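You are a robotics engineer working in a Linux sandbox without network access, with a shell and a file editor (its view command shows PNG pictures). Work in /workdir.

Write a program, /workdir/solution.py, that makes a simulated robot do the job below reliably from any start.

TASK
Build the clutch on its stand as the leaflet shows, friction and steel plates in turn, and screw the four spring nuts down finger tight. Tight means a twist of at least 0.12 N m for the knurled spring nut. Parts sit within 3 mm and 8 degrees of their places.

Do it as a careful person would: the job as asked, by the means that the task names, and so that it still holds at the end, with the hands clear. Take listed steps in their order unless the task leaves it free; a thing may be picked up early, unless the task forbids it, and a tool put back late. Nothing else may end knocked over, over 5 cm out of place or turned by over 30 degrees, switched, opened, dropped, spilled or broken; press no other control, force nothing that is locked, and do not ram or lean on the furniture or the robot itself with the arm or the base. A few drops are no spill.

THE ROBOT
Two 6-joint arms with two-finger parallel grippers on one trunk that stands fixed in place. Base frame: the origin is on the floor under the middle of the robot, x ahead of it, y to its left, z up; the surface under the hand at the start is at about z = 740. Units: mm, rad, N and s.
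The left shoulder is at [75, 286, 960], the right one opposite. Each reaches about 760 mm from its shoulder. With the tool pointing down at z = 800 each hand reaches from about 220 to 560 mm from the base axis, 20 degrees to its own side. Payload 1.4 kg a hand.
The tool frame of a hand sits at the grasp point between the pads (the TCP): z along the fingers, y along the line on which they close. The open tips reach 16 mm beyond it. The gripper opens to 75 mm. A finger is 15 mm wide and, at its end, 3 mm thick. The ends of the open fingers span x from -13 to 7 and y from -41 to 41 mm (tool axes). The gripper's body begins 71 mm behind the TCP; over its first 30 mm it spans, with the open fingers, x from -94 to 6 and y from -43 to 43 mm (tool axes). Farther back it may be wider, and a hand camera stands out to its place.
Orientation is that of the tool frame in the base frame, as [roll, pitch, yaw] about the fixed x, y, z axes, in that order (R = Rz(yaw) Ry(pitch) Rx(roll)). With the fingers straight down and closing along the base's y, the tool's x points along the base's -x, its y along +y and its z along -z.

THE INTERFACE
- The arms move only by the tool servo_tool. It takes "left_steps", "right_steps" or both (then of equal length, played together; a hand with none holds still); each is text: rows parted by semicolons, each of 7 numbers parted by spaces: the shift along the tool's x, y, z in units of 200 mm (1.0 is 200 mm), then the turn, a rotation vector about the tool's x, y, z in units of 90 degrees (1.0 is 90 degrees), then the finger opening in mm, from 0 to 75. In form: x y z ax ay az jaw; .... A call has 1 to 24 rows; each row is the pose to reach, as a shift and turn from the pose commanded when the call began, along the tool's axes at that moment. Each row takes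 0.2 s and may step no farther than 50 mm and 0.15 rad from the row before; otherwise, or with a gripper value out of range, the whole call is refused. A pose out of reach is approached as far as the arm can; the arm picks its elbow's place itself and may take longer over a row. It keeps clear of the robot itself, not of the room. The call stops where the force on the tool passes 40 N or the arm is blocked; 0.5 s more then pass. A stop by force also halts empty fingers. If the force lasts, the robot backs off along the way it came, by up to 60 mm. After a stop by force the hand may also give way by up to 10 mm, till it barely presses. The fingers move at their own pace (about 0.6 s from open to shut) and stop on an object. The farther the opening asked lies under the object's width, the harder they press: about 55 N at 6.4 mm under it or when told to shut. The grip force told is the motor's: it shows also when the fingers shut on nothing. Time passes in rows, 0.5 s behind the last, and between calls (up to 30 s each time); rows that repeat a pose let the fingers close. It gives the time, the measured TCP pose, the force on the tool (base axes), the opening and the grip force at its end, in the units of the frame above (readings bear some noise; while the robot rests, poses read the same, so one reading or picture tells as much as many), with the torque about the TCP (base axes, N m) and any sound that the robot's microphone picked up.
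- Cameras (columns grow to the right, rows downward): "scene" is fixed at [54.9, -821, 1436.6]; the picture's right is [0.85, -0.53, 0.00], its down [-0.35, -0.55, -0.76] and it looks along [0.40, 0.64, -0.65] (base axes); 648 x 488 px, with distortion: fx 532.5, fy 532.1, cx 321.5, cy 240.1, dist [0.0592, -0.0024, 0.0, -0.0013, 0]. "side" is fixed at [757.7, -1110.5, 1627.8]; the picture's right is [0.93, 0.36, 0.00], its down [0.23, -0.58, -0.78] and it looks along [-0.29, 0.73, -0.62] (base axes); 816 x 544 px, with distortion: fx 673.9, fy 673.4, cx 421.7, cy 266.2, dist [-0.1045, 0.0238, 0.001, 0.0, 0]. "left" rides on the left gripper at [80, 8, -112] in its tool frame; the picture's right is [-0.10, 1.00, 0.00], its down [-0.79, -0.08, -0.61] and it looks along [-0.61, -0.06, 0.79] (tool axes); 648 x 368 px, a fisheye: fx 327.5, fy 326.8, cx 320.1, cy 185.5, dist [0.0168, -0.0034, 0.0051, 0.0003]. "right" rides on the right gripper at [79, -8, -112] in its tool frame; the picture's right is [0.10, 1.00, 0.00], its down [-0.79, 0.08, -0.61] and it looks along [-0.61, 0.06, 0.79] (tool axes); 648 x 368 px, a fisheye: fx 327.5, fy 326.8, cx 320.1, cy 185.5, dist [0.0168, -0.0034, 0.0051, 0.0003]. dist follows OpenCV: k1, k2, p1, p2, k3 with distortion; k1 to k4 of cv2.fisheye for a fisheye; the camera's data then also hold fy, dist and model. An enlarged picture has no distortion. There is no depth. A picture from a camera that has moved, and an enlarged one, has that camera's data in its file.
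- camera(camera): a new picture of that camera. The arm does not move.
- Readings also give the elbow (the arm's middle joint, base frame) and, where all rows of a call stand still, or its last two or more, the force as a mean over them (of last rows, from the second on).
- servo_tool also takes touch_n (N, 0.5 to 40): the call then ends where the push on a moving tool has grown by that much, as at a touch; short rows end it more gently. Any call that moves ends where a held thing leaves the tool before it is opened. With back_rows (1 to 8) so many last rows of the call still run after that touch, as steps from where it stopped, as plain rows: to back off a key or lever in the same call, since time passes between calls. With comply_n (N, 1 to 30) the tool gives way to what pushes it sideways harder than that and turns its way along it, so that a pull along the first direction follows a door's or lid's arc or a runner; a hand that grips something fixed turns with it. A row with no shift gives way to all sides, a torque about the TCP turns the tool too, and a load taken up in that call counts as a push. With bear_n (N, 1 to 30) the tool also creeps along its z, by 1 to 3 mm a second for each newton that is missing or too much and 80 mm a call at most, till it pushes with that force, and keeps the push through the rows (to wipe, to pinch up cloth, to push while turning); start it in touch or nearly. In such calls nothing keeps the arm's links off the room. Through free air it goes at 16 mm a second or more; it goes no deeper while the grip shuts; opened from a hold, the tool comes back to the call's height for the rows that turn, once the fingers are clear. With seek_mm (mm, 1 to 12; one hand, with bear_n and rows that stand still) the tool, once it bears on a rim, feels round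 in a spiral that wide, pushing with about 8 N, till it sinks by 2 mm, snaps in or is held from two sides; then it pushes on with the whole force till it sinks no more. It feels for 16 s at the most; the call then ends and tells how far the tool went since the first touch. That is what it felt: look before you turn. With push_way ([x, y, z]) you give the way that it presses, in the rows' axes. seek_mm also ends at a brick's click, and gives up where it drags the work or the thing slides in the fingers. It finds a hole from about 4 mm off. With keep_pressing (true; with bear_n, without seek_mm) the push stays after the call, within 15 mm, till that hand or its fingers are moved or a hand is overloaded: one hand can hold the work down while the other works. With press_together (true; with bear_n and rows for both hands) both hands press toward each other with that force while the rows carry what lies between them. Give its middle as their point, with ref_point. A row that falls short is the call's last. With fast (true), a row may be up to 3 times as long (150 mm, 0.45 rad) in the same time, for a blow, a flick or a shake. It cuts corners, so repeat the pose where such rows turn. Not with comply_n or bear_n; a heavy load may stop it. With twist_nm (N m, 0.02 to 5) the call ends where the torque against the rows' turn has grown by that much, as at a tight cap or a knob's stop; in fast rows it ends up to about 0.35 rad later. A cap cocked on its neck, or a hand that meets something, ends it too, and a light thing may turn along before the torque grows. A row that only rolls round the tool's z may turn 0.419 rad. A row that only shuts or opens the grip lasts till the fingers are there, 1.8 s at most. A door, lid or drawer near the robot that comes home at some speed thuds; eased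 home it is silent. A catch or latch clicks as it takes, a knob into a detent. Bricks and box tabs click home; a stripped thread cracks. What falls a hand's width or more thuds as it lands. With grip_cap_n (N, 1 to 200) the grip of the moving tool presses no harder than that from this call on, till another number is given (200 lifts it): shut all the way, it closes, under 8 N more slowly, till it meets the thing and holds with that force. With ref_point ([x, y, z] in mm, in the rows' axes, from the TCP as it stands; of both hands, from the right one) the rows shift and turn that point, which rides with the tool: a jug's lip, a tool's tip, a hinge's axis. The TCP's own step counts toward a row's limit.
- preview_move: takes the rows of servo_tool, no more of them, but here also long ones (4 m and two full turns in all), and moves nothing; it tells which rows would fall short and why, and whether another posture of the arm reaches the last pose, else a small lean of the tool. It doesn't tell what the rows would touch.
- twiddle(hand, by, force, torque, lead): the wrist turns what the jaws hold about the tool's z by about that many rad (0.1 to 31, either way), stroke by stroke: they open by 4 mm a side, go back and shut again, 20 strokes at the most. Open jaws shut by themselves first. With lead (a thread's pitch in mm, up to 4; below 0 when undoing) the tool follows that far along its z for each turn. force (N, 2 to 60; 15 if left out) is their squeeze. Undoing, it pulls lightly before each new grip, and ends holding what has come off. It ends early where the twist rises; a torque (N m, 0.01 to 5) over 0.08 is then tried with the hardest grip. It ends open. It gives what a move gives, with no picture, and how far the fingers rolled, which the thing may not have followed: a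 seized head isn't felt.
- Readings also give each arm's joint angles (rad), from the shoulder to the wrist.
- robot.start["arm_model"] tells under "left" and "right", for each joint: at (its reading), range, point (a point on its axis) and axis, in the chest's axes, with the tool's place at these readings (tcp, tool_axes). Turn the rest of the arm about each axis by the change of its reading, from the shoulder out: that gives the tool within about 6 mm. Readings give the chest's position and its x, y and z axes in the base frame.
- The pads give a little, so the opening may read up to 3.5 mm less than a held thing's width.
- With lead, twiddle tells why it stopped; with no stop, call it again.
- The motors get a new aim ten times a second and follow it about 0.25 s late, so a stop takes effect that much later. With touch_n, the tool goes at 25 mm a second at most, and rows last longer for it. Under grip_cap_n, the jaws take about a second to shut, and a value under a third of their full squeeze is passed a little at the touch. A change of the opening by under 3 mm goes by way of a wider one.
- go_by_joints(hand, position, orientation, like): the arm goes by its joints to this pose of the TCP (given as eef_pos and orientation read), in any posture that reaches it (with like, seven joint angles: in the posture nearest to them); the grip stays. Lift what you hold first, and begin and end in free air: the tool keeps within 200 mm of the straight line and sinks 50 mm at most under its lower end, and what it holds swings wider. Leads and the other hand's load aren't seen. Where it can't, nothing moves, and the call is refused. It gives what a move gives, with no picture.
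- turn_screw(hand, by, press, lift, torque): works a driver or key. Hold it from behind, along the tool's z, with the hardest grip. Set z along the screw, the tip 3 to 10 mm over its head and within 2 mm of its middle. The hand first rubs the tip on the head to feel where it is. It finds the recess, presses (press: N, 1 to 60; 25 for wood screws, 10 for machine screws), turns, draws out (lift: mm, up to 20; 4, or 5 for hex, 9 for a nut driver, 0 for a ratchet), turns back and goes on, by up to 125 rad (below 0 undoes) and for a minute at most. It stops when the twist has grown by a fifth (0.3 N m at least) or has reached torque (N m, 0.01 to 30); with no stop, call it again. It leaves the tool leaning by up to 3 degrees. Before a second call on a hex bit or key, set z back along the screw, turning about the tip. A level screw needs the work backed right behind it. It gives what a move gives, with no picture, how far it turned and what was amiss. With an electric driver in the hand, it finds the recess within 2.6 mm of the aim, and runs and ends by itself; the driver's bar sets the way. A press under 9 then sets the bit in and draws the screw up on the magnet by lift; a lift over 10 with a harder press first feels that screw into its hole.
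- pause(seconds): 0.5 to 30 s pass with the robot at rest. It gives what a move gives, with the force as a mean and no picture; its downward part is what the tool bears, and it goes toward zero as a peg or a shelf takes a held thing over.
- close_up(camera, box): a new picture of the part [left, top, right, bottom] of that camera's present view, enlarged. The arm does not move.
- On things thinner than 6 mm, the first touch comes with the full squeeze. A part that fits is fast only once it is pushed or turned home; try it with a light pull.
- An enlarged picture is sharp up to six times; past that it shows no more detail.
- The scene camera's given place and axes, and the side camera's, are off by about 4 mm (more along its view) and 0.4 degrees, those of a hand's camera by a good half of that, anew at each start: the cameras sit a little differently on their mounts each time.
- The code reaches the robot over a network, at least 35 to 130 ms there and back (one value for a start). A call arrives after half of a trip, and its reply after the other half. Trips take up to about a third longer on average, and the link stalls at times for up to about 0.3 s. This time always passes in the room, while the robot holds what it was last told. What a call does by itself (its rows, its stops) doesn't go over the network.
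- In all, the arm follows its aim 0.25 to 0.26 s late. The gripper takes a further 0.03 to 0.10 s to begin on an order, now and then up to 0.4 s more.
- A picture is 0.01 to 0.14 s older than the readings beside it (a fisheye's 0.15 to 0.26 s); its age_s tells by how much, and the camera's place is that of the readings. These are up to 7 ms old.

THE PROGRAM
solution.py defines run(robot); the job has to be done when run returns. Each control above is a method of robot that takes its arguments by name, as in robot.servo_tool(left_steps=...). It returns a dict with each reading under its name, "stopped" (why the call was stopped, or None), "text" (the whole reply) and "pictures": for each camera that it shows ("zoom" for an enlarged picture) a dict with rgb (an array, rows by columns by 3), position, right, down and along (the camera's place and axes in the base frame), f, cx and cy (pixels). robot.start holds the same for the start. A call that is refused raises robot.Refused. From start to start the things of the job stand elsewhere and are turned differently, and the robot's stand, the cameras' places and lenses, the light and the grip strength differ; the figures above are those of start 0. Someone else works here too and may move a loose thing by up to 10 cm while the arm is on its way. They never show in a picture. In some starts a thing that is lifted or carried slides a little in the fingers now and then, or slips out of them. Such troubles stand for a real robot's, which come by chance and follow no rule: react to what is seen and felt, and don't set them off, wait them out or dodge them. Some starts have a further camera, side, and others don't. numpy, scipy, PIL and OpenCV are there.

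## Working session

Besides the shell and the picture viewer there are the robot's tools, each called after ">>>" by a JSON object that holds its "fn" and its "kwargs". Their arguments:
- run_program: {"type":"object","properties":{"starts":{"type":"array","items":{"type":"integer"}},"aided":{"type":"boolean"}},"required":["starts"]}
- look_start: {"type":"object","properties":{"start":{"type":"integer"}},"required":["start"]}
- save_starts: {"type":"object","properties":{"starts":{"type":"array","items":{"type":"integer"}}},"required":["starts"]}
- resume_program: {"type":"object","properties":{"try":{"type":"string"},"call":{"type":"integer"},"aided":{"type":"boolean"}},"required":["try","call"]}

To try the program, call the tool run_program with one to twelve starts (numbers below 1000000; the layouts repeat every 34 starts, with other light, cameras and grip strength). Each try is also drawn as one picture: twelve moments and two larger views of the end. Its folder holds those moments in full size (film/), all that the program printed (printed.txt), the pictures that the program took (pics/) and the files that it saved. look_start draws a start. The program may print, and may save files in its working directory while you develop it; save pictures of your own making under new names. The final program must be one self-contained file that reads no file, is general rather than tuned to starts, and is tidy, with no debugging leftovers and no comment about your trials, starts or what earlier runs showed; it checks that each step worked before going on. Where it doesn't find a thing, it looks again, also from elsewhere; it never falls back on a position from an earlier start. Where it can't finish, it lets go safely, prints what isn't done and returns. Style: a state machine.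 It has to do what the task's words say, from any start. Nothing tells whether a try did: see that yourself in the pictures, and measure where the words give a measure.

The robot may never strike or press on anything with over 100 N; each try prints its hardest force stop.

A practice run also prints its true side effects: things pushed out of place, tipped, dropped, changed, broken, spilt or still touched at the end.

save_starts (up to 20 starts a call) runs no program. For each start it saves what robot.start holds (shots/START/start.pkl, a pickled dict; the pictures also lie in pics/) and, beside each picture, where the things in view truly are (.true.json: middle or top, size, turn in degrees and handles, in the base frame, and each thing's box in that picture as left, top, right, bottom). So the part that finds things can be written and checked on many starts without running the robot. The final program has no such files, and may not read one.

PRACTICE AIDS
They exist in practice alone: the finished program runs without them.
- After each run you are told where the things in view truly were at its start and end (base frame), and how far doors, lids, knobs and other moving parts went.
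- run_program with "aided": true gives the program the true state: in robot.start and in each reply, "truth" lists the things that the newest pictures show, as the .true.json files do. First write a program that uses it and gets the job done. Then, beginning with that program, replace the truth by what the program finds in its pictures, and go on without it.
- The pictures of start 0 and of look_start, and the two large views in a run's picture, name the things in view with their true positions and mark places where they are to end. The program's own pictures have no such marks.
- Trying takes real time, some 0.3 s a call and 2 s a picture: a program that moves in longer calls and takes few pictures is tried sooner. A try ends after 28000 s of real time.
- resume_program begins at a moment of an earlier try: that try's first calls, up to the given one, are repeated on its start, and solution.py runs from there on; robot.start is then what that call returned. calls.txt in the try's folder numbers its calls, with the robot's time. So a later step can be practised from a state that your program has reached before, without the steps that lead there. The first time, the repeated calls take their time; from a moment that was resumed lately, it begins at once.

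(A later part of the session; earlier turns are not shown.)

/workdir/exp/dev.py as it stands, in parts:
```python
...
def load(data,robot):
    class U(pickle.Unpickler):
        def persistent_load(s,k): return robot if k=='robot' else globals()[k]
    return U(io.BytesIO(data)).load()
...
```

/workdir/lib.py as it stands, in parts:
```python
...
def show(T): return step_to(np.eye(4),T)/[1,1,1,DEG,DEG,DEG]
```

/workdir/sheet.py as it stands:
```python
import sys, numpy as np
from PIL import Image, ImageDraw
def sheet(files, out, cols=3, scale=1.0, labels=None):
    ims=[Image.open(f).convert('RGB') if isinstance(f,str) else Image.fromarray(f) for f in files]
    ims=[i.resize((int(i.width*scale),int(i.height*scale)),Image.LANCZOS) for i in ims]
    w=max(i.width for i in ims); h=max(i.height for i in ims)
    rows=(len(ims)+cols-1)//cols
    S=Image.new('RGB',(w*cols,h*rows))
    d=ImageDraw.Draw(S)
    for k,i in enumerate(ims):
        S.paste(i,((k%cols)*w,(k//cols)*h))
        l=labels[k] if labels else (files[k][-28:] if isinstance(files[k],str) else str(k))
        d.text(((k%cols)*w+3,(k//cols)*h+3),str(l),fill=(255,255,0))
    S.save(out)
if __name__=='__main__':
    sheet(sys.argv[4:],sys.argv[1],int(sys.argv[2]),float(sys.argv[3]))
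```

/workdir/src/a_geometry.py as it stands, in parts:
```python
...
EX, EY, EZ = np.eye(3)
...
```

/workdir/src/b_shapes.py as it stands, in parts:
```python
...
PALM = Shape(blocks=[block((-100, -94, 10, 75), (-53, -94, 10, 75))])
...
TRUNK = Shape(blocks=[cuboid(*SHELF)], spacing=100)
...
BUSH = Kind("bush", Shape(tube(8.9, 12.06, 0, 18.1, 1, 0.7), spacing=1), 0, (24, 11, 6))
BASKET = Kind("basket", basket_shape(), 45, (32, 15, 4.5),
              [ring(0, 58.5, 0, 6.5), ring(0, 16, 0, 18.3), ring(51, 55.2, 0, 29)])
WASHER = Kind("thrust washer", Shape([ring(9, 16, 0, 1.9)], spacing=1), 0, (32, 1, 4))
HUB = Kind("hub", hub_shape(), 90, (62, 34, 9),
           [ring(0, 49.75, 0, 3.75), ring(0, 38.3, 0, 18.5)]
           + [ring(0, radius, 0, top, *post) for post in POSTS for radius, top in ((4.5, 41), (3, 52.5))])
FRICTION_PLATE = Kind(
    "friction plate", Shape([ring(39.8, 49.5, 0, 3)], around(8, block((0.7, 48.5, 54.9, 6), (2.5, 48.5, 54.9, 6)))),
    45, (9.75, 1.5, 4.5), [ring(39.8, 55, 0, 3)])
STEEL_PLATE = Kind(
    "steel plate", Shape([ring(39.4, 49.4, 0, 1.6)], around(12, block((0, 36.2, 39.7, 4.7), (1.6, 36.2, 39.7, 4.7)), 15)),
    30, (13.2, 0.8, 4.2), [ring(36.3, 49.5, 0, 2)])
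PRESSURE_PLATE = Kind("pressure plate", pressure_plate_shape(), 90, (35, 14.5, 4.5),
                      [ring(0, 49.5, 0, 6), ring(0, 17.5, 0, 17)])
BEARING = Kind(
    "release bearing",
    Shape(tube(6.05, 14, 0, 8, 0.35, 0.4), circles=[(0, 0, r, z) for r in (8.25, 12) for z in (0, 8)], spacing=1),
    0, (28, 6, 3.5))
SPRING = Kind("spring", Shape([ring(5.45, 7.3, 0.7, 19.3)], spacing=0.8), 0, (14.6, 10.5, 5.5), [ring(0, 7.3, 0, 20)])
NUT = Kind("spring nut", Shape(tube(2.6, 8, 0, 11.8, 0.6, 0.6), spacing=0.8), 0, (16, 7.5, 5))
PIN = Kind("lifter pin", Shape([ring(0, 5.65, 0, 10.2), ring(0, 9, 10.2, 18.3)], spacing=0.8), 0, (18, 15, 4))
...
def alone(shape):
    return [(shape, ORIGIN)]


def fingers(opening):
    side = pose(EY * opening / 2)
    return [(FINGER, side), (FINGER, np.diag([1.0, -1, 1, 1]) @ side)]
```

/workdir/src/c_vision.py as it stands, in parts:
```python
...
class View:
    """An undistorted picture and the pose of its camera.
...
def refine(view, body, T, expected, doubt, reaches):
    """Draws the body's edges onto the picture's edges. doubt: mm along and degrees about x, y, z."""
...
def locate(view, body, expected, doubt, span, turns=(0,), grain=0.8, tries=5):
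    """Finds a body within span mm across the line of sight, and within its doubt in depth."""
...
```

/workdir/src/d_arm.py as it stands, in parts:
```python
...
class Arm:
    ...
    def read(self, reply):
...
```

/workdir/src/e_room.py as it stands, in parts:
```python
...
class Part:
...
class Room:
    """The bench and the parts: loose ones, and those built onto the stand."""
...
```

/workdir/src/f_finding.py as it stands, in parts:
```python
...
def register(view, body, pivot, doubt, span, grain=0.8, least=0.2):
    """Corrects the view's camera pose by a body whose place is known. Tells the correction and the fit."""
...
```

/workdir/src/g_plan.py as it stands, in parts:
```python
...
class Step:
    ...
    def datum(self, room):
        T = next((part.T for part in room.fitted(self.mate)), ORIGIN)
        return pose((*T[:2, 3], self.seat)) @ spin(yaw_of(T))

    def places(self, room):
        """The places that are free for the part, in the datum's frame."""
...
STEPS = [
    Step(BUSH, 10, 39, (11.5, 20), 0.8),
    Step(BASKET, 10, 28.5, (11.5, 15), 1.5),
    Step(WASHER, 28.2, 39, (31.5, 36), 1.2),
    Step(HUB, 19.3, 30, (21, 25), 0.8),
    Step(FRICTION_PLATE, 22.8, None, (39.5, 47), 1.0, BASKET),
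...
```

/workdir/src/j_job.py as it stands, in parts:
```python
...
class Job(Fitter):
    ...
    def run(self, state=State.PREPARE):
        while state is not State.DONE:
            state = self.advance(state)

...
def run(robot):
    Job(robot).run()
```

>>> {"fn": "run_program", "kwargs": {"starts": [0,2,8], "aided": true}}

```text
start 0: the program ran to its end; ended at 312 s after 196 calls; force stops 0; side effects: none; picture: runs/035_start0/film.png
truly, at the start (base frame, mm): bronze bush middle [540.0, -20.0, 759.0], turned -179.0 degrees; clutch basket middle [357.0, 105.0, 764.0], turned -90.0 degrees; thrust washer middle [313.0, 2.0, 758.0], turned -90.0 degrees; clutch hub middle [295.0, -331.0, 776.0], turned 158.0 degrees; friction plate middle [513.0, 105.0, 758.0], turned -90.0 degrees; steel plate middle [513.0, -470.0, 758.0], turned -90.0 degrees; friction plate middle [513.0, 250.0, 758.0], turned -90.0 degrees; steel plate middle [357.0, -470.0, 758.0], turned -90.0 degrees; friction plate middle [357.0, 250.0, 758.0], turned -90.0 degrees; pressure plate middle [542.0, -334.0, 759.0], turned 31.0 degrees; release bearing middle [247.0, -58.0, 744.0], turned 67.0 degrees; clutch spring middle [240.0, 56.0, 750.0], turned -15.0 degrees; clutch spring middle [434.0, -346.0, 760.0], turned -107.0 degrees; clutch spring middle [416.0, -311.0, 760.0], turned -122.0 degrees; clutch spring middle [437.0, -245.0, 760.0], turned 157.0 degrees; lifter pin middle [418.0, -388.0, 760.0], turned 16.0 degrees
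truly, at the end (base frame, mm): bronze bush middle [500.0, -110.0, 785.0], turned 174.0 degrees; clutch basket middle [500.0, -110.0, 790.0], turned -120.0 degrees; thrust washer middle [500.0, -110.0, 795.0], turned -104.0 degrees; clutch hub middle [500.0, -110.0, 812.0], turned -180.0 degrees; friction plate middle [513.0, 105.0, 758.0], turned -90.0 degrees; steel plate middle [513.0, -470.0, 758.0], turned -90.0 degrees; friction plate middle [513.0, 250.0, 758.0], turned -90.0 degrees; steel plate middle [357.0, -470.0, 758.0], turned -90.0 degrees; friction plate middle [357.0, 250.0, 758.0], turned -90.0 degrees; pressure plate middle [542.0, -334.0, 759.0], turned 31.0 degrees; release bearing middle [247.0, -58.0, 744.0], turned 67.0 degrees; clutch spring middle [240.0, 56.0, 750.0], turned -15.0 degrees; clutch spring middle [434.0, -346.0, 760.0], turned -107.0 degrees; clutch spring middle [416.0, -311.0, 760.0], turned -122.0 degrees; clutch spring middle [437.0, -245.0, 760.0], turned 157.0 degrees; lifter pin middle [418.0, -388.0, 760.0], turned 16.0 degrees
 TRUE [-1. -1. 54.] y-105 t0
   L154 see_site<fit m=0.33 n=1393 [-0.2  0.4  1.8 -0.   0.2  0.3] held [-0.1 -0.5 53.1] TRUE [-1. -1. 54.] y-105 t0
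   L158 see_site<line_up m=0.30 n=1311 [-0.3 -0.5  0.3  0.  -0.  -0.1] held [ 1.2  1.1 42.5] TRUE [ 0.  1. 44.] y-105 t1
   lined up [ 0.  0. 39.] [ 1.2  1.1  3.5  0.1 -0.4  0.1]
   sink left 0.2 [-0.1  0.4  3.4]
   L161 see_site<enter m=0.28 n=1127 [-0.2  0.  -0.7  0.  -0.  -0.1] held [-0.   0.2 33.9] TRUE [-1.  0. 35.] y-105 t0
   let go at [ 0.1  0.3 34.2] tilt 1 [-1.7 -0.9  1. ]
[164] t261 w304 #2 CHECK 
   L166 see_site<check m=0.34 n=1361 [ 0.3 -0.9  1.1 -0.1 -0.1  0.1] 
   L166 placed m=0.49 n=155 [-0.   0.1 -0.3  0.2 -0.3  0. ] TRUE [ 0.   0.  28.1] y-104 t0
[166] t263 w307 #3 CHOOSE 
[166] t263 w307 #3 LOOK right hub[-206. -222.   10.] t0 y68 m0.52 r27 yaw 23 tilt 15 w62 TRUE [-205.  -221.   -16.2] y158 t0
   L168 look<advance m=0.28 n=240 [ 0.1 -0.4 -3.6 -0.1  0.   0.2] 
   L168 found hub[-208. -223.   13.] t0 y68 m0.42; spring_nut[-246. -132.  -21.] t0 y-4 m0.70; spring[ -83. -202.   -6.] t0 y-1 m0.65
[168] t266 w312 #3 CHOOSE 
[168] t266 w313 #3 PICK right hub[-208. -223.   13.] t0 y68 m0.42 r27 yaw 23 tilt 15 w62 TRUE [-205.  -221.   -16.2] y158 t0
   L171 home_on_part<take m=0.41 n=817 [ 0.8  0.4  0.1 -0.6  0.4  0.1] 
   L173 home_on_part<take m=0.36 n=827 [-0.3  0.3  0.3  0.  -0.   0. ] 
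   sink left -2.6 [-0.3  0.2  0.7]
   L179 hold [-0.7  0.2  0.1 -0.   0.1 -0.2] tilt 0.2 open 61.3 sq 52 TRUE [-207.  -219.    29.8] y158 t0
[179] t284 w331 #3 FIT 
   L182 hold [ 0.  0. -0. -0.  0.  0.] tilt 0.4 open 61.3 sq 52 TRUE [-82.   81.   62.8] y-180 t1
   L183 see_site<fit m=0.40 n=1498 [-0.6  1.3  1.2  0.5 -0.   0.3] held [-81.6  80.6  62.2] TRUE [-82.   81.   62.8] y-180 t1
   L187 see_site<line_up m=0.33 n=717 [ 0.1  0.2  0.7 -0.1  0.1  0. ] held [ 0.3  0.9 33.8] TRUE [ 0.   1.  33.8] y-180 t1
   L189 see_site<line_up m=0.32 n=727 [ 0.2 -0.5 -0.2 -0.1  0.1  0.1] held [ 0.9  0.5 32.5] TRUE [ 1.   1.  32.8] y-180 t1
   lined up [ 0.  0. 30.] [ 0.9  0.5  2.5  0.3 -0.3 -0.3]
   sink left -1.7 [-2.2 -1.1 -2.2]
   L191 see_site<enter m=0.30 n=813 [-0.4 -0.5 -1.  -0.1  0.  -0. ] held [-0.7 -0.3 23.3] TRUE [ 0.   0.  22.8] y-180 t1
   let go at [-0.7 -0.3 23.4] tilt 1 [-1.3 -0.6 -1.8]
[194] t308 w376 #3 CHECK 
   L196 see_site<check m=0.33 n=1827 [ 0.5 -0.8  0.8  0.3 -0.1  0.2] 
   L196 placed m=0.36 n=820 [-0.4 -0.2  0.5 -0.1  0.2 -0.2] TRUE [ 0.   0.  19.8] y-180 t0
STOP
END built 4 calls 196 t 312 wall 383

start 2: the program ran to its end; ended at 365 s after 233 calls; force stops 0; side effects: none; picture: runs/035_start2/film.png
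truly, at the start (base frame, mm): bronze bush middle [363.0, -153.0, 759.0], turned 131.0 degrees; clutch basket middle [357.0, 155.0, 764.0], turned -90.0 degrees; thrust washer middle [313.0, 52.0, 758.0], turned -90.0 degrees; clutch hub middle [326.0, -247.0, 776.0], turned -178.0 degrees; friction plate middle [513.0, 155.0, 758.0], turned -90.0 degrees; steel plate middle [513.0, -420.0, 758.0], turned -90.0 degrees; friction plate middle [513.0, 300.0, 758.0], turned -90.0 degrees; steel plate middle [357.0, -420.0, 758.0], turned -90.0 degrees; friction plate middle [357.0, 300.0, 758.0], turned -90.0 degrees; pressure plate middle [532.0, -271.0, 759.0], turned -164.0 degrees; release bearing middle [252.0, -160.0, 744.0], turned 169.0 degrees; clutch spring middle [413.0, -52.0, 760.0], turned -32.0 degrees; clutch spring middle [367.0, -92.0, 760.0], turned 92.0 degrees; clutch spring middle [296.0, -110.0, 760.0], turned 22.0 degrees; clutch spring middle [604.0, -366.0, 750.0], turned -169.0 degrees; lifter pin middle [646.0, -78.0, 748.0], turned 93.0 degrees
truly, at the end (base frame, mm): bronze bush middle [500.0, -60.0, 785.0], turned 155.0 degrees; clutch basket middle [500.0, -60.0, 790.0], turned -119.0 degrees; thrust washer middle [500.0, -60.0, 795.0], turned -117.0 degrees; clutch hub middle [500.0, -60.0, 812.0], turned -179.0 degrees; friction plate middle [513.0, 155.0, 758.0], turned -90.0 degrees; steel plate middle [513.0, -420.0, 758.0], turned -90.0 degrees; friction plate middle [513.0, 300.0, 758.0], turned -90.0 degrees; steel plate middle [357.0, -420.0, 758.0], turned -90.0 degrees; friction plate middle [357.0, 300.0, 758.0], turned -90.0 degrees; pressure plate middle [532.0, -271.0, 759.0], turned -164.0 degrees; release bearing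 middle [252.0, -160.0, 744.0], turned 169.0 degrees; clutch spring middle [413.0, -52.0, 760.0], turned -32.0 degrees; clutch spring middle [367.0, -92.0, 760.0], turned 92.0 degrees; clutch spring middle [296.0, -110.0, 760.0], turned 22.0 degrees; clutch spring middle [604.0, -366.0, 750.0], turned -169.0 degrees; lifter pin middle [398.0, -184.0, 760.0], turned 55.0 degrees
1  0.1 -0.2] 
   sink left -2.4 [-0.1  0.2  0.5]
   L192 hold [-0.5  1.3 -0.2  0.1 -0.   0.1] tilt 0.2 open 61.4 sq 55 TRUE [-175.  -186.    30.8] y-178 t0
[192] t307 w378 #3 FIT 
   L195 hold [ 0.  0. -0. -0.  0. -0.] tilt 0.8 open 61.4 sq 56 TRUE [-83.   78.   57.8] y-180 t1
   L196 see_site<fit m=0.38 n=1488 [-0.   1.7  1.8  0.3 -0.   0.2] held [-82.8  78.   57.6] TRUE [-83.   78.   57.8] y-180 t1
   L201 see_site<line_up m=0.26 n=716 [ 0.4 -1.4  0.4 -0.1  0.   0.4] held [ 2.6  3.2 36.1] TRUE [ 3.   3.  37.8] y-179 t2
   L203 see_site<line_up m=0.26 n=720 [-0.2  0.5  0.3 -0.   0.   0.4] held [ 2.6  3.3 35.7] TRUE [ 3.   3.  36.8] y-179 t2
   L205 see_site<line_up m=0.30 n=710 [ 0.4 -1.3 -0.8 -0.1  0.  -0.1] held [ 2.5  3.  37.4] TRUE [ 3.   2.  37.8] y-179 t1
   L207 see_site<line_up m=0.27 n=722 [-0.6  0.9  0.5 -0.  -0.   0.3] held [ 1.5  2.9 36.2] TRUE [ 2.   2.  37.8] y-179 t2
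   L209 see_site<line_up m=0.24 n=714 [ 0.7 -0.  -0.   0.   0.1 -0.1] held [ 2.6  2.  35.3] TRUE [ 3.   2.  36.8] y-179 t2
   L211 see_site<line_up m=0.30 n=763 [-0.5 -0.4 -0.5  0.  -0.  -0.3] held [-0.7 -1.2 30. ] TRUE [ 0.  -1.  30.8] y-179 t1
   L213 see_site<line_up m=0.29 n=786 [-0.   0.4  0.2  0.  -0.  -0.1] held [-0.7 -1.2 28.4] TRUE [ 0.  -1.  28.8] y-179 t0
   L215 see_site<line_up m=0.30 n=776 [ 0.7 -0.7  0.4 -0.  -0.  -0.1] held [-0.6 -1.2 28.1] TRUE [ 0.  -1.  28.8] y-179 t1
   L217 see_site<line_up m=0.31 n=689 [-1.   1.3  0.1  0.  -0.1  0.2] held [-0.8 -1.  33. ] TRUE [-1.  -1.  33.8] y-179 t1
   L219 see_site<line_up m=0.30 n=690 [ 0.4 -0.   0.1  0.1 -0.1 -0.2] held [-0.4 -0.6 33.6] TRUE [ 0.  -1.  34.8] y-179 t1
   L221 see_site<line_up m=0.32 n=694 [-0.3 -0.1 -0.4 -0.   0.  -0. ] held [-0.2 -0.3 35.3] TRUE [ 0.  -1.  35.8] y-179 t1
   L223 see_site<line_up m=0.31 n=718 [-0.2  0.4  0.1 -0.   0.   0.1] held [ 0.   0.1 35.1] TRUE [ 1.   0.  36.8] y-179 t1
   L225 see_site<line_up m=0.31 n=717 [ 0.2 -0.4 -0.5 -0.  -0.   0. ] held [ 0.5  0.1 34.3] TRUE [ 1.   0.  34.8] y-179 t1
   lined up [ 0.  0. 30.] [ 0.5  0.1  4.3  0.1 -0.3 -0.2]
   sink left -1.9 [-2.1 -0.6 -0.7]
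   L228 see_site<enter m=0.29 n=833 [-0.2 -0.5 -0.  -0.   0.   0. ] held [-0.8 -0.  22.1] TRUE [ 0.   0.  22.8] y-179 t1
   let go at [-0.8  0.1 23. ] tilt 0 [-1.6 -1.2 -2.7]
[231] t363 w529 #3 CHECK 
   L233 see_site<check m=0.28 n=1747 [-0.2 -1.9 -0.2 -0.2  0.2  0.2] 
   L233 placed m=0.35 n=774 [-0.1  0.   0.1  0.1 -0.  -0. ] TRUE [ 0.   0.  19.8] y-179 t0
STOP
END built 4 calls 233 t 365 wall 533

start 8: the program ran to its end; ended at 562 s after 363 calls; force stops 0; side effects: none; picture: runs/035_start8/film.png
truly, at the start (base frame, mm): bronze bush middle [564.0, 123.0, 752.0], turned -88.0 degrees; clutch basket middle [330.0, 55.0, 764.0], turned -94.0 degrees; thrust washer middle [263.0, -48.0, 758.0], turned -90.0 degrees; clutch hub middle [290.0, -338.0, 776.0], turned -84.0 degrees; friction plate middle [463.0, 55.0, 758.0], turned -90.0 degrees; steel plate middle [463.0, -520.0, 758.0], turned -90.0 degrees; friction plate middle [463.0, 200.0, 758.0], turned -90.0 degrees; steel plate middle [307.0, -520.0, 758.0], turned -90.0 degrees; friction plate middle [307.0, 200.0, 758.0], turned -90.0 degrees; pressure plate middle [243.0, -151.0, 759.0], turned -89.0 degrees; release bearing middle [321.0, -251.0, 754.0], turned 84.0 degrees; clutch spring middle [323.0, -201.0, 760.0], turned 39.0 degrees; clutch spring middle [207.0, -283.0, 750.0], turned -18.0 degrees; clutch spring middle [380.0, -246.0, 760.0], turned -26.0 degrees; clutch spring middle [446.0, -297.0, 760.0], turned -150.0 degrees; lifter pin middle [492.0, -371.0, 760.0], turned 75.0 degrees
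truly, at the end (base frame, mm): bronze bush middle [450.0, -160.0, 785.0], turned -163.0 degrees; clutch basket middle [450.0, -160.0, 790.0], turned -102.0 degrees; thrust washer middle [450.0, -160.0, 795.0], turned -54.0 degrees; clutch hub middle [450.0, -160.0, 812.0], turned 3.0 degrees; friction plate middle [463.0, 55.0, 758.0], turned -90.0 degrees; steel plate middle [463.0, -520.0, 758.0], turned -90.0 degrees; friction plate middle [463.0, 200.0, 758.0], turned -90.0 degrees; steel plate middle [307.0, -520.0, 758.0], turned -90.0 degrees; friction plate middle [307.0, 200.0, 758.0], turned -90.0 degrees; pressure plate middle [243.0, -151.0, 759.0], turned -89.0 degrees; release bearing middle [321.0, -251.0, 754.0], turned 84.0 degrees; clutch spring middle [323.0, -201.0, 760.0], turned 39.0 degrees; clutch spring middle [207.0, -283.0, 750.0], turned -18.0 degrees; clutch spring middle [380.0, -246.0, 760.0], turned -26.0 degrees; clutch spring middle [446.0, -297.0, 760.0], turned -150.0 degrees; lifter pin middle [492.0, -371.0, 760.0], turned 75.0 degrees
.32 n=748 [ 0.2 -0.2  0.1 -0.1 -0.  -0. ] held [ 0.1  0.6 32.2] TRUE [ 0.   1.  32.8] y3 t0
   L311 see_site<line_up m=0.32 n=721 [-0.2 -0.   0.3  0.  -0.  -0. ] held [ 0.1  0.6 34.3] TRUE [ 0.   1.  34.8] y3 t1
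   L313 see_site<line_up m=0.32 n=738 [-0.   0.3 -0.3 -0.   0.   0. ] held [ 0.1  0.6 32.9] TRUE [ 0.   1.  33.8] y3 t1
Fit: the hub does not come to rest over its place
[314] t486 w849 #3 RECOVER 
[316] t489 w854 #3 STAGE 
   let go at [-101.7  166.8  -10.8] tilt 1 [-0.7 -1.4 -0.8]
[324] t505 w869 #3 CHOOSE 
[324] t505 w869 #3 LOOK right hub[-102.  167.   10.] t0 y91 m0.53 r28 yaw 46 tilt 15 w62 
   L326 look<advance m=0.31 n=212 [ 4.1  6.7  0.5 -0.3  0.1  0.6] 
   L326 found hub[-106.  162.   14.] t0 y1 m0.42
[326] t506 w871 #3 CHOOSE 
[326] t506 w872 #3 PICK right hub[-106.  162.   14.] t0 y1 m0.42 r28 yaw 46 tilt 15 w62 TRUE [-103.   164.   -16.2] y1 t0
   L329 home_on_part<take m=0.39 n=801 [ 0.5 -1.4 -0.7  1.   0.  -0.1] 
   L332 home_on_part<take m=0.36 n=826 [-1.1 -0.   0.3 -0.   0.  -0. ] 
   sink left -3.1 [-1.1 -0.3  1.3]
   L338 hold [ 0.7 -0.8  0.1  0.1  0.  -0.1] tilt 0.3 open 61.2 sq 50 TRUE [-103.   165.    28.8] y1 t0
[338] t525 w887 #3 FIT 
   L341 hold [-0.  -0.1  0.  -0.   0.   0. ] tilt 0.1 open 61.2 sq 50 TRUE [-83.   80.   62.8] y0 t0
   L342 see_site<fit m=0.35 n=1493 [-0.3  1.7  1.8  0.3  0.1  2.4] held [-78.6  82.8  62.7] TRUE [-83.   80.   62.8] y0 t0
   L347 see_site<line_up m=0.22 n=690 [ 0.8 -1.   0.9 -0.1  0.1  0.4] held [ 2.1  2.1 35.4] TRUE [ 2.   3.  36.8] y3 t1
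   L349 see_site<line_up m=0.31 n=716 [-0.9 -0.3 -1.  -0.2 -0.1  0.5] held [ 0.7  0.1 34.1] TRUE [ 0.   0.  34.8] y3 t1
   L351 see_site<line_up m=0.31 n=769 [-0.4  0.4 -0.1 -0.1  0.   0.1] held [ 0.6 -0.6 29.8] TRUE [ 0.  -1.  29.8] y3 t0
   L353 see_site<line_up m=0.31 n=762 [ 0.3 -0.4  0.2 -0.  -0.1 -0.1] held [-0.6 -0.5 29.8] TRUE [-1.  -1.  29.8] y3 t0
   L355 see_site<line_up m=0.32 n=748 [-0.  -0.2  0.1  0.  -0.  -0. ] held [ 0.2  0.2 31.3] TRUE [ 0.   0.  31.8] y4 t0
   lined up [ 0.  0. 30.] [ 0.2  0.2  1.3  0.2 -0.1  0.1]
   sink left -1.6 [-0.3 -1.  -1.5]
   L358 see_site<enter m=0.31 n=812 [-0.3 -0.1 -0.3 -0.   0.  -0. ] held [ 0.2  0.2 22.7] TRUE [ 0.   0.  22.8] y3 t0
   let go at [ 0.1  0.2 21.1] tilt 1 [-0.9 -0.1 -1.8]
[361] t558 w940 #3 CHECK 
   L363 see_site<check m=0.24 n=1822 [ 0.9 -0.4  1.5 -0.1  0.2  0.1] 
   L363 placed m=0.41 n=820 [ 0.1  0.1 -0.1  0.1 -0.2  3.2] TRUE [ 0.   0.  19.8] y3 t0
STOP
END built 4 calls 363 t 562 wall 944
```

```bash
cd /workdir; cut -c1-230 runs/035_start8/printed.txt | head -175
```

```text
[0] t0 w0 #0 PREPARE 
   calib [ 456.6 -158.9  763.6    0.     0.     0.4] 11 [array([-0.1, -0.6,  1.2, -2.6,  0.2,  1.9]), array([-0.7,  0.6,  0. ,  0.5,  0.5,  1.9])]
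[28] t36 w39 #0 SURVEY 
   L30 glance<survey m=0.46 n=881 [-0.5  1.4 -1.2 -0.2  0.1 -0.1] 
   L32 glance<survey m=0.56 n=640 [ 0.9 -1.3 -2.5 -0.   0.2  0. ] 
   L34 glance<survey m=0.48 n=481 [-2.8 -4.  -1.4 -0.6  0.1  0.1] 
   L36 glance<survey m=0.43 n=1146 [-6.6 -2.6 -0.1 -0.6  1.5  0.1] 
   L39 glance<survey m=0.50 n=949 [-0.8  1.6 -1.1  0.3  0.9 -0.6] 
   L41 glance<survey m=0.49 n=870 [-1.6  3.2 -0.3  0.6  0.6  0. ] 
   L43 glance<survey m=0.45 n=684 [-5.5  4.  -3.9  0.5  1.  -0.5] 
   L45 glance<survey m=0.46 n=1248 [-5.   3.5 -2.4  0.2  1.2 -0.8] 
   L30 found pressure_plate[-208.    9.   -5.] t0 y1 m0.53; hub[-161. -178.   10.] t0 y6 m0.49; steel_plate[-144. -362.  -11.] t0 y15 m0.37; spring_nut[-253.  -67.  -20.] t0 y-6 m0.77; spring_nut[-260. -198.  -20.] t0 y4 m0.76; sp
   L32 found spring_nut[-31. -85.  -6.] t24 y-170 m0.69; spring_nut[  55. -107.  -11.] t0 y-7 m0.63; spring[-70. -86.  -6.] t0 y4 m0.72; spring[  -4. -137.   -5.] t0 y-0 m0.63; lifter_pin[  43. -213.   -7.] t0 y-9 m0.71
   L34 found steel_plate[  13. -360.   -7.] t0 y15 m0.53; spring[  -3. -136.   -6.] t0 y0 m0.66; lifter_pin[  43. -210.   -7.] t0 y-1 m0.73
   L36 found steel_plate[-144. -360.   -8.] t0 y15 m0.52; spring[-244. -123.  -16.] t0 y5 m0.71
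   L39 found basket[-122.  216.   -0.] t0 y41 m0.42
   L41 found friction_plate[ 14. 215.  -7.] t0 y-0 m0.42; bush[113. 281. -14.] t90 y-2 m0.49
   L43 found friction_plate[ 13. 215.  -7.] t0 y0 m0.44; friction_plate[ 13. 360.  -7.] t0 y0 m0.42
   L45 found friction_plate[-145.  360.   -7.] t0 y0 m0.43
   known spring_nut[-253.  -67.  -20.] t0 y-6 m0.77; spring_nut[-260. -198.  -20.] t0 y4 m0.76; thrust_washer[-188.  113.   -8.] t0 y-0 m0.74; lifter_pin[  43. -210.   -7.] t0 y-1 m0.73; spring[-70. -86.  -6.] t0 y4 m0.72; spring[
[45] t56 w87 #0 CHOOSE 
[45] t56 w88 #0 LOOK left bush[113. 281. -14.] t90 y-2 m0.49 r17 yaw -2 tilt 45 w24 stage TRUE [114.  283.  -23.1] y-88 t90
   L47 look<advance m=0.48 n=75 [-3.3  4.7 -1.9 -0.1 -0.  -0.6] 
   L47 found bush[116. 282. -16.] t90 y3 m0.62
[47] t76 w98 #0 CHOOSE 
[47] t76 w99 #0 PICK left bush[116. 282. -16.] t90 y3 m0.62 r17 yaw 3 tilt 45 w24 stage TRUE [114.  283.  -23.1] y-88 t90
   L50 home_on_part<take m=0.34 n=338 [-0.8 -0.2  1.4  0.  -0.2  0.7] 
   L52 home_on_part<take m=0.37 n=281 [-0.7  0.3  0.3  0.  -0.   0.1] 
   sink left -2.3 [0.3 0.3 0.4]
   L59 hold [-0.3 -0.2  0.3 -0.   0.7 -0.2] tilt 90.6 open 22.9 sq 47 TRUE [110.  284.   21.9] y-88 t90
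[59] t96 w114 #0 STAGE 
   let go at [-118.7  123.3    5.8] tilt 155 [-0.3 -0.1  0.2]
[67] t115 w131 #0 CHOOSE 
[67] t115 w131 #0 LOOK left bush[-120.  120.   -7.] t0 y-112 m0.62 r27 yaw -60 tilt 45 w24 
   L69 look<advance m=0.40 n=140 [-4.4  0.9 -0.4  0.2  0.2 -0.5] 
   L69 found bush[-118.  113.   -7.] t0 y-6 m0.68
[69] t118 w135 #0 CHOOSE 
[69] t118 w135 #0 PICK left bush[-118.  113.   -7.] t0 y-6 m0.68 r27 yaw -60 tilt 45 w24 TRUE [-118.   113.   -16.1] y-180 t180
   L72 home_on_part<take m=0.42 n=331 [ 1.  -1.   3.   0.2 -0.1 -9.1] 
   L74 home_on_part<take m=0.31 n=295 [ 0.7 -0.6 -0.2 -0.  -0.  -0. ] 
   sink left -3.4 [-0.6 -0.1  0.2]
   L81 hold [-2.2  0.5  0.3 -1.2 -0.7 -0. ] tilt 1.6 open 22.8 sq 50 TRUE [-118.   113.    30.9] y-180 t180
[81] t137 w154 #0 FIT 
   L84 hold [ 0.4 -0.6 -0.4  1.1  0.7 -0.1] tilt 1.9 open 22.8 sq 50 TRUE [-1.  1. 49.] y-165 t178
   L85 see_site<fit m=0.44 n=297 [-1.1  0.8  1.4 -0.2 -0.1  0.1] held [-0.4  0.9 49.7] TRUE [-1.  1. 49.] y-165 t178
   L89 see_site<line_up m=0.43 n=266 [-0.8 -0.8  0.3 -0.  -0.1 -0.1] held [ 1.7 -0.9 43.6] TRUE [ 1.  0. 43.] y-164 t179
   L91 see_site<line_up m=0.44 n=264 [ 0.7  0.6 -0.3 -0.   0.   0.1] held [ 1.1 -1.  42. ] TRUE [ 1.  0. 41.] y-165 t179
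   lined up [ 0.  0. 39.] [ 1.1 -1.   3.  -0.2 -0.3 -0. ]
   sink left 0.6 [ 0.5 -0.9  0.4]
   L93 see_site<enter m=0.42 n=273 [ 0.1 -0.4 -0.5  0.2  0.1  0.5] held [-0.4  0.8 34. ] TRUE [ 0.  1. 33.] y-165 t180
   let go at [-0.8  0.4 11.9] tilt 0 [ 0.  -1.5 -0.7]
[97] t162 w185 #0 CHECK 
   L99 see_site<check m=0.46 n=552 [-0.4 -1.2 -0.   0.  -0.1  0.3] 
   L99 placed m=0.56 n=270 [ 0.  -0.   0.1 -0.1 -0.2 -0. ] TRUE [0.  0.  9.9] y-164 t180
[99] t163 w187 #1 CHOOSE 
[99] t163 w188 #1 LOOK left basket[-122.  216.   -0.] t0 y41 m0.42 r27 yaw -45 tilt 45 w32 TRUE [-120.   215.   -16.5] y-94 t0
   L101 look<advance m=0.36 n=201 [-1.   2.3 -2.5  0.5  0.2 -0.7] 
   L101 found basket[-122.  215.    1.] t0 y41 m0.39
[101] t166 w192 #1 CHOOSE 
[101] t166 w192 #1 PICK left basket[-122.  215.    1.] t0 y41 m0.39 r27 yaw -45 tilt 45 w32 TRUE [-120.   215.   -16.5] y-94 t0
   L104 home_on_part<take m=0.42 n=734 [ 0.2 -0.8  1.8 -0.4 -0.2  0.3] 
   L107 home_on_part<take m=0.35 n=1014 [-0.9  0.2  0.3  0.1 -0.   0.4] 
   sink left -1.3 [-0.6  0.9  0.7]
   L113 hold [-0.8  0.3 -0.3  0.3  0.3 -0. ] tilt 4.1 open 31.3 sq 51 TRUE [-133.   226.    16.5] y-94 t4
[113] t186 w209 #1 FIT 
   L116 hold [-0.   0.1 -0.   0.1  0.  -0. ] tilt 1.0 open 31.3 sq 51 TRUE [95.  65.  55.5] y-105 t1
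   L117 see_site<fit m=0.45 n=574 [-0.8 -0.5 -0.  -0.3 -0.7  0.4] held [95.4 65.2 55.3] TRUE [95.  65.  55.5] y-105 t1
   L122 see_site<line_up m=0.35 n=142 [-0.8  0.5  1.9 -0.   0.3 -0.1] held [ 3.4 -4.2 37.9] TRUE [ 3.  -4.  37.5] y-105 t1
   L124 see_site<line_up m=0.37 n=142 [-0.1  0.2 -0.3  0.1  0.1  0.1] held [ 3.2 -4.3 37.7] TRUE [ 3.  -4.  37.5] y-105 t1
   L126 see_site<line_up m=0.37 n=137 [ 0.   0.3 -0.1  0.  -0.   0.1] held [ 3.1 -4.3 37.5] TRUE [ 3.  -4.  37.5] y-105 t0
   L128 see_site<line_up m=0.39 n=127 [-0.4 -0.4 -0.2  0.   0.  -0.1] held [ 3.  -4.3 37.3] TRUE [ 3.  -4.  37.5] y-105 t0
   L130 see_site<line_up m=0.40 n=117 [ 1.2  1.3 -0.3  0.   0.1  0.1] held [ 3.  -4.4 36.8] TRUE [ 3.  -4.  36.5] y-106 t1
   L132 see_site<line_up m=0.40 n=157 [-1.2 -1.3  0.9  0.2  0.  -0.1] held [-0.2  0.7 15.4] TRUE [ 0.   0.  15.5] y-106 t3
   SLID
   L133 hold [-0.1 -0.   2.2  0.4  0.3 -0.8] tilt 0.7 open 31.2 sq 51 TRUE [ 0.   0.  15.5] y-106 t3
   L135 see_site<line_up m=0.41 n=132 [0.7 0.5 0.6 0.3 0.1 0.1] held [-0.4  0.7 20.9] TRUE [ 0.   1.  18.5] y-105 t3
   L137 see_site<line_up m=0.38 n=122 [ 0.2 -0.2 -0.2  0.1 -0.2 -0. ] held [-0.4  1.  26.6] TRUE [ 0.   1.  23.5] y-105 t3
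   L139 see_site<line_up m=0.37 n=119 [-0.9 -0.2 -0.1 -0.  -0.1 -0.2] held [-2.1  2.7 32. ] TRUE [-2.   3.  28.5] y-105 t3
   L141 see_site<line_up m=0.39 n=121 [-0.2 -1.3  0.2  0.1 -0.1  0.2] held [-2.1  3.8 32.2] TRUE [-2.   3.  29.5] y-105 t3
   L143 see_site<line_up m=0.37 n=117 [ 0.4  0.4 -0.7  0.1 -0.  -0.1] held [-2.1  3.7 32.4] TRUE [-2.   3.  29.5] y-105 t3
   L145 see_site<line_up m=0.38 n=119 [ 0.4  0.2  0.1  0.1 -0.   0.1] held [-2.3  3.5 32.1] TRUE [-2.   3.  28.5] y-105 t3
   L147 see_site<line_up m=0.38 n=121 [-0.8 -0.7 -0.1  0.  -0.  -0. ] held [-2.6  3.2 32. ] TRUE [-3.   2.  28.5] y-105 t3
   L149 see_site<line_up m=0.38 n=116 [ 0.6  0.5 -0.3 -0.   0.  -0. ] held [-2.6  2.7 32. ] TRUE [-3.   2.  28.5] y-105 t3
Fit: the basket does not come to rest over its place
[150] t238 w319 #1 RECOVER 
[152] t242 w326 #1 STAGE 
   let go at [-116.5  176.6  -10.8] tilt 0 [-1.1  0.6 -1.8]
[160] t258 w348 #1 CHOOSE 
[160] t258 w349 #1 LOOK left basket[-116.  177.   -2.] t0 y39 m0.39 r27 yaw -45 tilt 45 w32 
   L162 look<advance m=0.38 n=253 [-2.2  1.5 -0.6  0.4  0.3 -0.4] 
   L162 found basket[-114.  175.   -2.] t0 y38 m0.40
[162] t261 w353 #1 CHOOSE 
[162] t261 w353 #1 PICK left basket[-114.  175.   -2.] t0 y38 m0.40 r27 yaw -45 tilt 45 w32 TRUE [-114.   175.   -16.5] y-97 t0
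   L165 home_on_part<take m=0.42 n=709 [-0.3 -0.   1.8 -0.1 -0.2  0.7] 
   L168 home_on_part<take m=0.35 n=1013 [-0.4 -0.5  0.9 -0.2 -0.1  0.1] 
   sink left -1.4 [-1.1  1.   2.9]
   L174 hold [-0.4  0.3 -0.1  0.1 -0.  -0.1] tilt 4.2 open 31.6 sq 50 TRUE [-128.   188.    13.5] y-97 t4
[174] t281 w383 #1 FIT 
   L177 hold [-0.2  0.2 -0.   0.2  0.  -0.1] tilt 1.0 open 31.6 sq 51 TRUE [92.  69.  54.5] y-105 t1
   L178 see_site<fit m=0.46 n=570 [-0.6 -0.4 -0.1 -0.2 -0.7  0.4] held [92.2 70.  54.9] TRUE [92.  69.  54.5] y-105 t1
   L183 see_site<line_up m=0.35 n=102 [ 0.2  0.7  1.9  0.2 -0.1  0.1] held [ 2.  -1.5 29.4] TRUE [ 2.  -2.  28.5] y-105 t1
   L185 see_site<line_up m=0.38 n=109 [-0.6 -0.6  0.3  0.1  0.1 -0. ] held [-0.9  1.7 27.7] TRUE [-1.   1.  26.5] y-105 t1
   L187 see_site<line_up m=0.37 n=108 [-0.1 -0.2 -0.   0.1 -0.1 -0.1] held [ 1.   0.4 30.4] TRUE [ 1.   0.  29.5] y-105 t1
   lined up [ 0.   0.  28.5] [ 1.   0.4  1.9 -0.2 -0.1  0.1]
   sink left 1.5 [-0.2  0.2 -1.8]
   L190 see_site<enter m=0.39 n=112 [-0.5  0.4 -0.7  0.1  0.3  0. ] held [-0.5  1.8 24.7] TRUE [-1.   1.  23.5] y-105 t1
   let go at [-0.7  0.5 15.9] tilt 0 [-2.1  3.  -3.4]
[194] t314 w445 #1 CHECK 
   L196 see_site<check m=0.37 n=1560 [-1.4  0.7  1.  -0.  -0.2 -0. ] 
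   L196 placed m=0.38 n=1191 [ 0.  -0.   0.   0.1 -0.1 -0. ] TRUE [-1.   1.   9.5] y-105 t0
[196] t315 w448 #2 CHOOSE 
[196] t315 w449 #2 LOOK left thrust_washer[-188.  113.   -8.] t0 y-0 m0.74 r27 yaw -75 tilt 45 w32 TRUE [-187.   112.    -8.9] y-90 t0
   L198 look<advance m=0.47 n=92 [-2.4 -1.5 -0.3  0.1 -0.  -0.4] 
   L198 found thrust_washer[-188.  113.   -8.] t0 y-2 m0.69
[198] t318 w453 #2 CHOOSE 
[198] t318 w454 #2 PICK left thrust_washer[-188.  113.   -8.] t0 y-2 m0.69 r27 yaw -75 tilt 45 w32 TRUE [-187.   112.    -8.9] y-90 t0
   L201 home_on_part<take m=0.54 n=250 [ 0.9 -1.4  2.6 -0.  -0.1  0. ] 
   L203 home_on_part<take m=0.56 n=247 [-0.2  0.5  0.7 -0.   0.  -0. ] 
   sink left -2.0 [-1.9  1.4  0.2]
   L210 hold [-0.5 -0.7  0.1 -0.   0.2 -0. ] tilt 0.3 open 30.3 sq 46 TRUE [-187.  112.   40.] y-89 t0
[210] t337 w480 #2 FIT 
   L213 hold [-0.5  0.4  0.1  0.   0.1  0. ] tilt 0.5 open 30.3 sq 45 TRUE [-1.  2. 52.] y-57 t1
   L214 see_site<fit m=0.36 n=1275 [-1.   2.2  2.  -0.1 -0.   0.4] held [ 1.   0.  51.6] TRUE [-1.  2. 52.] y-57 t1
   L217 see_site<line_up m=0.33 n=1165 [-1.4 -1.1  0.3  0.  -0.  -0.2] held [ 1.9 -0.4 43.2] TRUE [ 0.  1. 43.] y-57 t0
   L219 see_site<line_up m=0.33 n=1162 [ 0.5  0.5  0.1 -0.   0.   0.1] held [ 1.1 -1.3 43.6] TRUE [-1.  0. 44.] y-57 t0
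   lined up [ 0.  0. 39.] [ 1.1 -1.3  4.6 -0.4 -0.3  0.2]
   sink left 1.0 [-1.5  1.1  0.9]
   L222 see_site<enter m=0.32 n=1138 [-0.2  0.4 -0.8  0.1 -0.   0. ] held [ 1.1 -1.1 34.8] TRUE [-1.  1. 35.] y-57 t0
   let go at [ 1.5 -2.5 35.7] tilt 1 [ 1.2 -0.1  0.1]
[226] t360 w521 #2 CHECK 
   L228 see_site<check m=0.37 n=1402 [-2.6  1.1  0.2  0.   0.1  0.1] 
   L228 placed m=0.59 n=140 [0.1 0.1 0.3 0.2 0.1 0. ] TRUE [ 0.   0.  28.1] y-56 t0
[228] t362 w525 #3 CHOOSE 
[228] t362 w526 #3 LOOK right hub[-161. -178.   10.] t0 y6 m0.49 r28 yaw -39 tilt 15 w62 TRUE [-160.  -178.   -16.2] y-84 t0
   L231 look<advance m=0.33 n=188 [-0.9  0.1 -5.5 -0.2 -0.  -0.1] 
   L231 found hub[-162. -178.   15.] t0 y6 m0.53; release_bearing[-128.  -91.  -12.] t0 y1 m0.58
[231] t370 w534 #3 CHOOSE 
[231] t370 w535 #3 PICK right hub[-162. -178.   15.] t0 y6 m0.53 r28 yaw -39 tilt 15 w62 TRUE [-160.  -178.   -16.2] y-84 t0
   L234 home_on_part<take m=0.52 n=827 [ 0.3 -0.2  0.1 -0.   0.3  0. ] 
   L236 home_on_part<take m=0.48 n=830 [-1.2  0.   0.9  0.  -0.  -0.2] 
   sink left -1.1 [-0.3 -0.2  1.2]
   L242 hold [-0.6  0.3  0.1  0.   0.   0.1] tilt 0.2 open 61.3 sq 50 TRUE [-162.  -179.    29.8] y-84 t0
[242] t387 w558 #3 FIT 
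   L245 hold [-0.  -0.   0.1 -0.1  0.  -0. ] tilt 0.5 open 61.3 sq 50 TRUE [-83.   80.   60.8] y0 t1
   L246 see_site<fit m=0.40 n=1490 [ 0.2  1.6  1.3  0.6 -0.2 -0.2] held [-82.3  78.8  60.8] TRUE [-83.   80.   60.8] y0 t1
   L251 see_site<line_up m=0.34 n=637 [-0.4 -0.4  0.2  0.1 -0.   0.1] held [ 5.3  2.6 37.1] TRUE [ 4.   3.  37.8] y0 t2
   L253 see_site<line_up m=0.34 n=647 [-0.4  0.4 -0.1 -0.  -0.   0.1] held [ 5.2  2.6 36.9] TRUE [ 4.   3.  37.8] y0 t2
   L255 see_site<line_up m=0.33 n=651 [ 0.3 -0.6  0.2 -0.1  0.1 -0.1] held [ 5.2  2.6 36.6] TRUE [ 4.   3.  37.8] y0 t2
   L257 see_site<line_up m=0.33 n=651 [ 0.1 -1.   0.1 -0.   0.   0.1] held [ 5.   2.5 36.6] TRUE [ 4.   2.  37.8] y0 t2
   L259 see_site<line_up m=0.33 n=656 [-0.3  0.9  0.1 -0.1  0.   0.2] held [ 5.   2.5 36.3] TRUE [ 4.   2.  37.8] y0 t2
   L261 see_site<line_up m=0.33 n=655 [ 0.6 -0.9  0.  -0.1  0.  -0.1] held [ 4.9  2.4 36.3] TRUE [ 4.   2.  36.8] y0 t2
   L263 see_site<line_up m=0.32 n=662 [-0.2  0.3  0.3 -0.1  0.2  0.1] held [ 4.9  2.4 36. ] TRUE [ 4.   2.  37.8] y0 t2
   L265 see_site<line_up m=0.32 n=666 [-0.2  0.4 -0.2 -0.1  0.   0.2] held [ 4.8  2.3 36. ] TRUE [ 4.   2.  36.8] y0 t2
   L267 see_site<line_up m=0.31 n=666 [ 0.4 -0.9  0.2 -0.1  0.1 -0.1] held [ 4.6  2.2 35.8] TRUE [ 4.   2.  36.8] y0 t2
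   L269 see_site<line_up m=0.31 n=671 [-0.   0.2 -0.1 -0.2  0.1  0.2] held [ 4.5  2.1 35.7] TRUE [ 4.   2.  36.8] y1 t2
   L271 see_site<line_up m=0.30 n=662 [ 0.3 -0.1  0.2 -0.2  0.1  0.3] held [ 4.3  2.  35.7] TRUE [ 5.   2.  36.8] y1 t2
   L273 see_site<line_up m=0.31 n=666 [-0.3 -0.1 -0.3 -0.   0.1  0.2] held [ 4.1  1.7 35.6] TRUE [ 4.   2.  36.8] y1 t2
   L275 see_site<line_up m=0.31 n=665 [-0.2  0.1 -0.1 -0.   0.   0.4] held [ 3.8  1.5 35.8] TRUE [ 4.   2.  36.8] y1 t3
   L277 see_site<line_up m=0.32 n=674 [-0.  -0.1 -0.3  0.   0.2  0.6] held [ 3.1  1.1 35.6] TRUE [ 4.   1.  36.8] y1 t3
   lined up [ 0.  0. 30.] [ 3.1  1.1  5.6  0.2 -1.3 -0.8]
   sink left 9.5 [-1.6 -0.1 11.3]
   L280 see_site<enter m=0.25 n=711 [ 0.1  0.1 -0.   0.1  0.2  0.3] held [ 1.7 -0.1 33.5] TRUE [ 3.   1.  35.8] y1 t6
   SLID
   L281 hold [ 2.8  2.6  0.4  4.  -4.4  0.1] tilt 6.3 open 61.3 sq 50 TRUE [ 3.   1.  35.8] y1 t6
   L287 see_site<line_up m=0.31 n=790 [-0.9  0.1 -0.1  0.1 -0.2  0.8] held [-1.1 -0.5 27.9] TRUE [-1.   0.  27.8] y2 t1
   L289 see_site<line_up m=0.31 n=777 [ 0.4  0.5  0.4  0.  -0.2  0.1] held [-1.2  0.1 30.5] TRUE [-1.   0.  30.8] y3 t1
   L291 see_site<line_up m=0.31 n=745 [-0.1  0.4  0.   0.  -0.1  0. ] held [-1.2  0.1 31.6] TRUE [-1.   0.  31.8] y3 t1
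   L293 see_site<line_up m=0.32 n=729 [ 0.1 -0.6  0.   0.  -0.1 -0.1] held [-1.2  0.1 32.2] TRUE [-1.   0.  32.8] y3 t0
   L295 see_site<line_up m=0.32 n=732 [ 0.  -0.  -0.   0.  -0.1 -0. ] held [-1.1  0.2 32.5] TRUE [-1.   0.  32.8] y3 t0
   L297 see_site<line_up m=0.33 n=720 [-0.1  0.6  0.2  0.  -0.1  0.1] held [-0.7  0.5 34. ] TRUE [-1.   0.  34.8] y3 t0
   L299 see_site<line_up m=0.32 n=742 [-0.1  0.  -0.  -0.  -0.  -0.1] held [-0.8  0.4 32.2] TRUE [-1.   0.  32.8] y3 t0
   L301 see_site<line_up m=0.32 n=745 [ 0.4 -0.5 -0.2  0.  -0.  -0.1] held [-0.7  0.6 32. ] TRUE [-1.   1.  32.8] y3 t0
   L303 see_site<line_up m=0.32 n=745 [ 0.1  0.2  0.   0.  -0.   0. ] held [-0.3  0.6 32.4] TRUE [-1.   1.  32.8] y3 t0
   L305 see_site<line_up m=0.32 n=734 [-0.2  0.2 -0.   0.   0.  -0.1] held [ 0.1  0.6 33.1] TRUE [ 0.   1.  33.8] y3 t0
   L307 see_site<line_up m=0.32 n=727 [-0.2  0.4 -0.1  0.   0.   0.2] held [ 0.1  0.6 33.5] TRUE [ 0.   1.  33.8] y3 t0
```

```bash
cd /workdir; cat > exp/L.py <<'EOF'
"""dev: load a saved look"""
exec(open('/workdir/lib.py').read())
KINDS={k.name:k for k in (BUSH,BASKET,WASHER,HUB,FRICTION_PLATE,STEEL_PLATE,PRESSURE_PLATE,BEARING,SPRING,NUT,PIN)}
def load_look(run,n):
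    f='/workdir/runs/%s/L%04d'%(run,n); d=pickle.load(open(f+'.pk','rb')); d['rgb']=cv2.imread(f+'.jpg')[...,::-1]
    v=View(d,d['eye'],[(sh,d['tool']@T) for sh,T in fingers(d['opening'])+alone(PALM)]+[(TRUNK,d['frame'])])
    room=Room(); room.leaflet=d['leaflet']; room.trunk=d['frame']
    room.built=[Part(KINDS[k],T) for k,T in d['built']]; room.loose=[Part(KINDS[k],T,m) for k,T,m in d['loose']]
    held=d['held'] and Part(KINDS[d['held'][0]],d['tool']@d['held'][1])
    return v,room,held,d
def looks(run,who=''):
    out=[]
    for f in sorted(glob.glob('/workdir/runs/%s/L*.pk'%run)):
        if who in pickle.load(open(f,'rb'))['who']: out.append(int(f[-7:-3]))
    return out
EOF
cat > exp/q1.py <<'EOF'
exec(open('/workdir/exp/L.py').read())
import cProfile,pstats
v,room,held,d=load_look('035_start8',291)
def job():
    v.blockers=[(held.kind.shape,held.T)]
    C,f=register(v,room.assembly,25*EZ,(1.5,1.5,1,.3,.3,.5),3,least=.13); print(f.match,show(C))
    body,T=alone(held.kind.shape),C@held.T; v.blockers=[]
    a=refine(v,body,T,T,[.3]*6,(2,2)); b=locate(v,body,T,[3,3,1,2,2,2],5,tries=2); print(a.match,b.match)
    v2,room2,_,_=load_look('035_start8',363)
    for st in STEPS[4:19]: room2.built.append(Part(st.kind,st.datum(room2)@st.places(room2)[0]))
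    t=time.time(); C,f=register(v2,room2.assembly,25*EZ,(5,5,5,1,1,1),10,least=.13); print(f.match,time.time()-t)
cProfile.run('job()','/tmp/p'); pstats.Stats('/tmp/p').sort_stats('cumtime').print_stats(18)
EOF
python3 exp/q1.py | cut -c1-150; env | grep -i thread; python3 -c "
import numpy,cv2; print(numpy.__version__,cv2.__version__,cv2.getNumThreads())"
```

```text
0.3058141764369873 [-0.   -0.41 -0.04 -0.02  0.15 -0.04]
0.37633590139633344 0.3836452091506751
0.12594762607774707 1.595158338546753
Wed Dec 23 01:54:34 2026    /tmp/p

         501129 function calls (500355 primitive calls) in 1.875 seconds

   Ordered by: cumulative time
   List reduced from 237 to 18 due to restriction <18>

   ncalls  tottime  percall  cumtime  percall filename:lineno(function)
        1    0.000    0.000    1.875    1.875 {built-in method builtins.exec}
        1    0.001    0.001    1.874    1.874 <string>:1(<module>)
        1    0.000    0.000    1.874    1.874 /workdir/exp/q1.py:4(job)
        3    0.000    0.000    1.841    0.614 /workdir/src/c_vision.py:160(locate)
        2    0.000    0.000    1.767    0.884 /workdir/src/f_finding.py:10(register)
       41    0.013    0.000    1.657    0.040 /workdir/src/c_vision.py:63(outline)
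      413    0.089    0.000    1.323    0.003 /workdir/src/c_vision.py:46(shows)
       11    0.017    0.002    1.271    0.116 /workdir/src/c_vision.py:109(refine)
     8723    1.009    0.000    1.181    0.000 /workdir/src/b_shapes.py:77(hides)
 1630/862    0.001    0.000    0.945    0.001 {built-in method builtins.max}
        3    0.000    0.000    0.944    0.315 /workdir/src/c_vision.py:156(best_of)
       10    0.000    0.000    0.944    0.094 /workdir/src/c_vision.py:166(<genexpr>)
        3    0.002    0.001    0.583    0.194 /workdir/src/c_vision.py:131(scan)
      413    0.030    0.000    0.294    0.001 /workdir/src/b_shapes.py:63(edges)
    34349    0.179    0.000    0.179    0.000 {method 'reduce' of 'numpy.ufunc' objects}
     1564    0.025    0.000    0.108    0.000 /workdir/src/b_shapes.py:57(line)
    18432    0.088    0.000    0.092    0.000 /workdir/src/a_geometry.py:52(carry)


2.3.5 4.12.0 2
```

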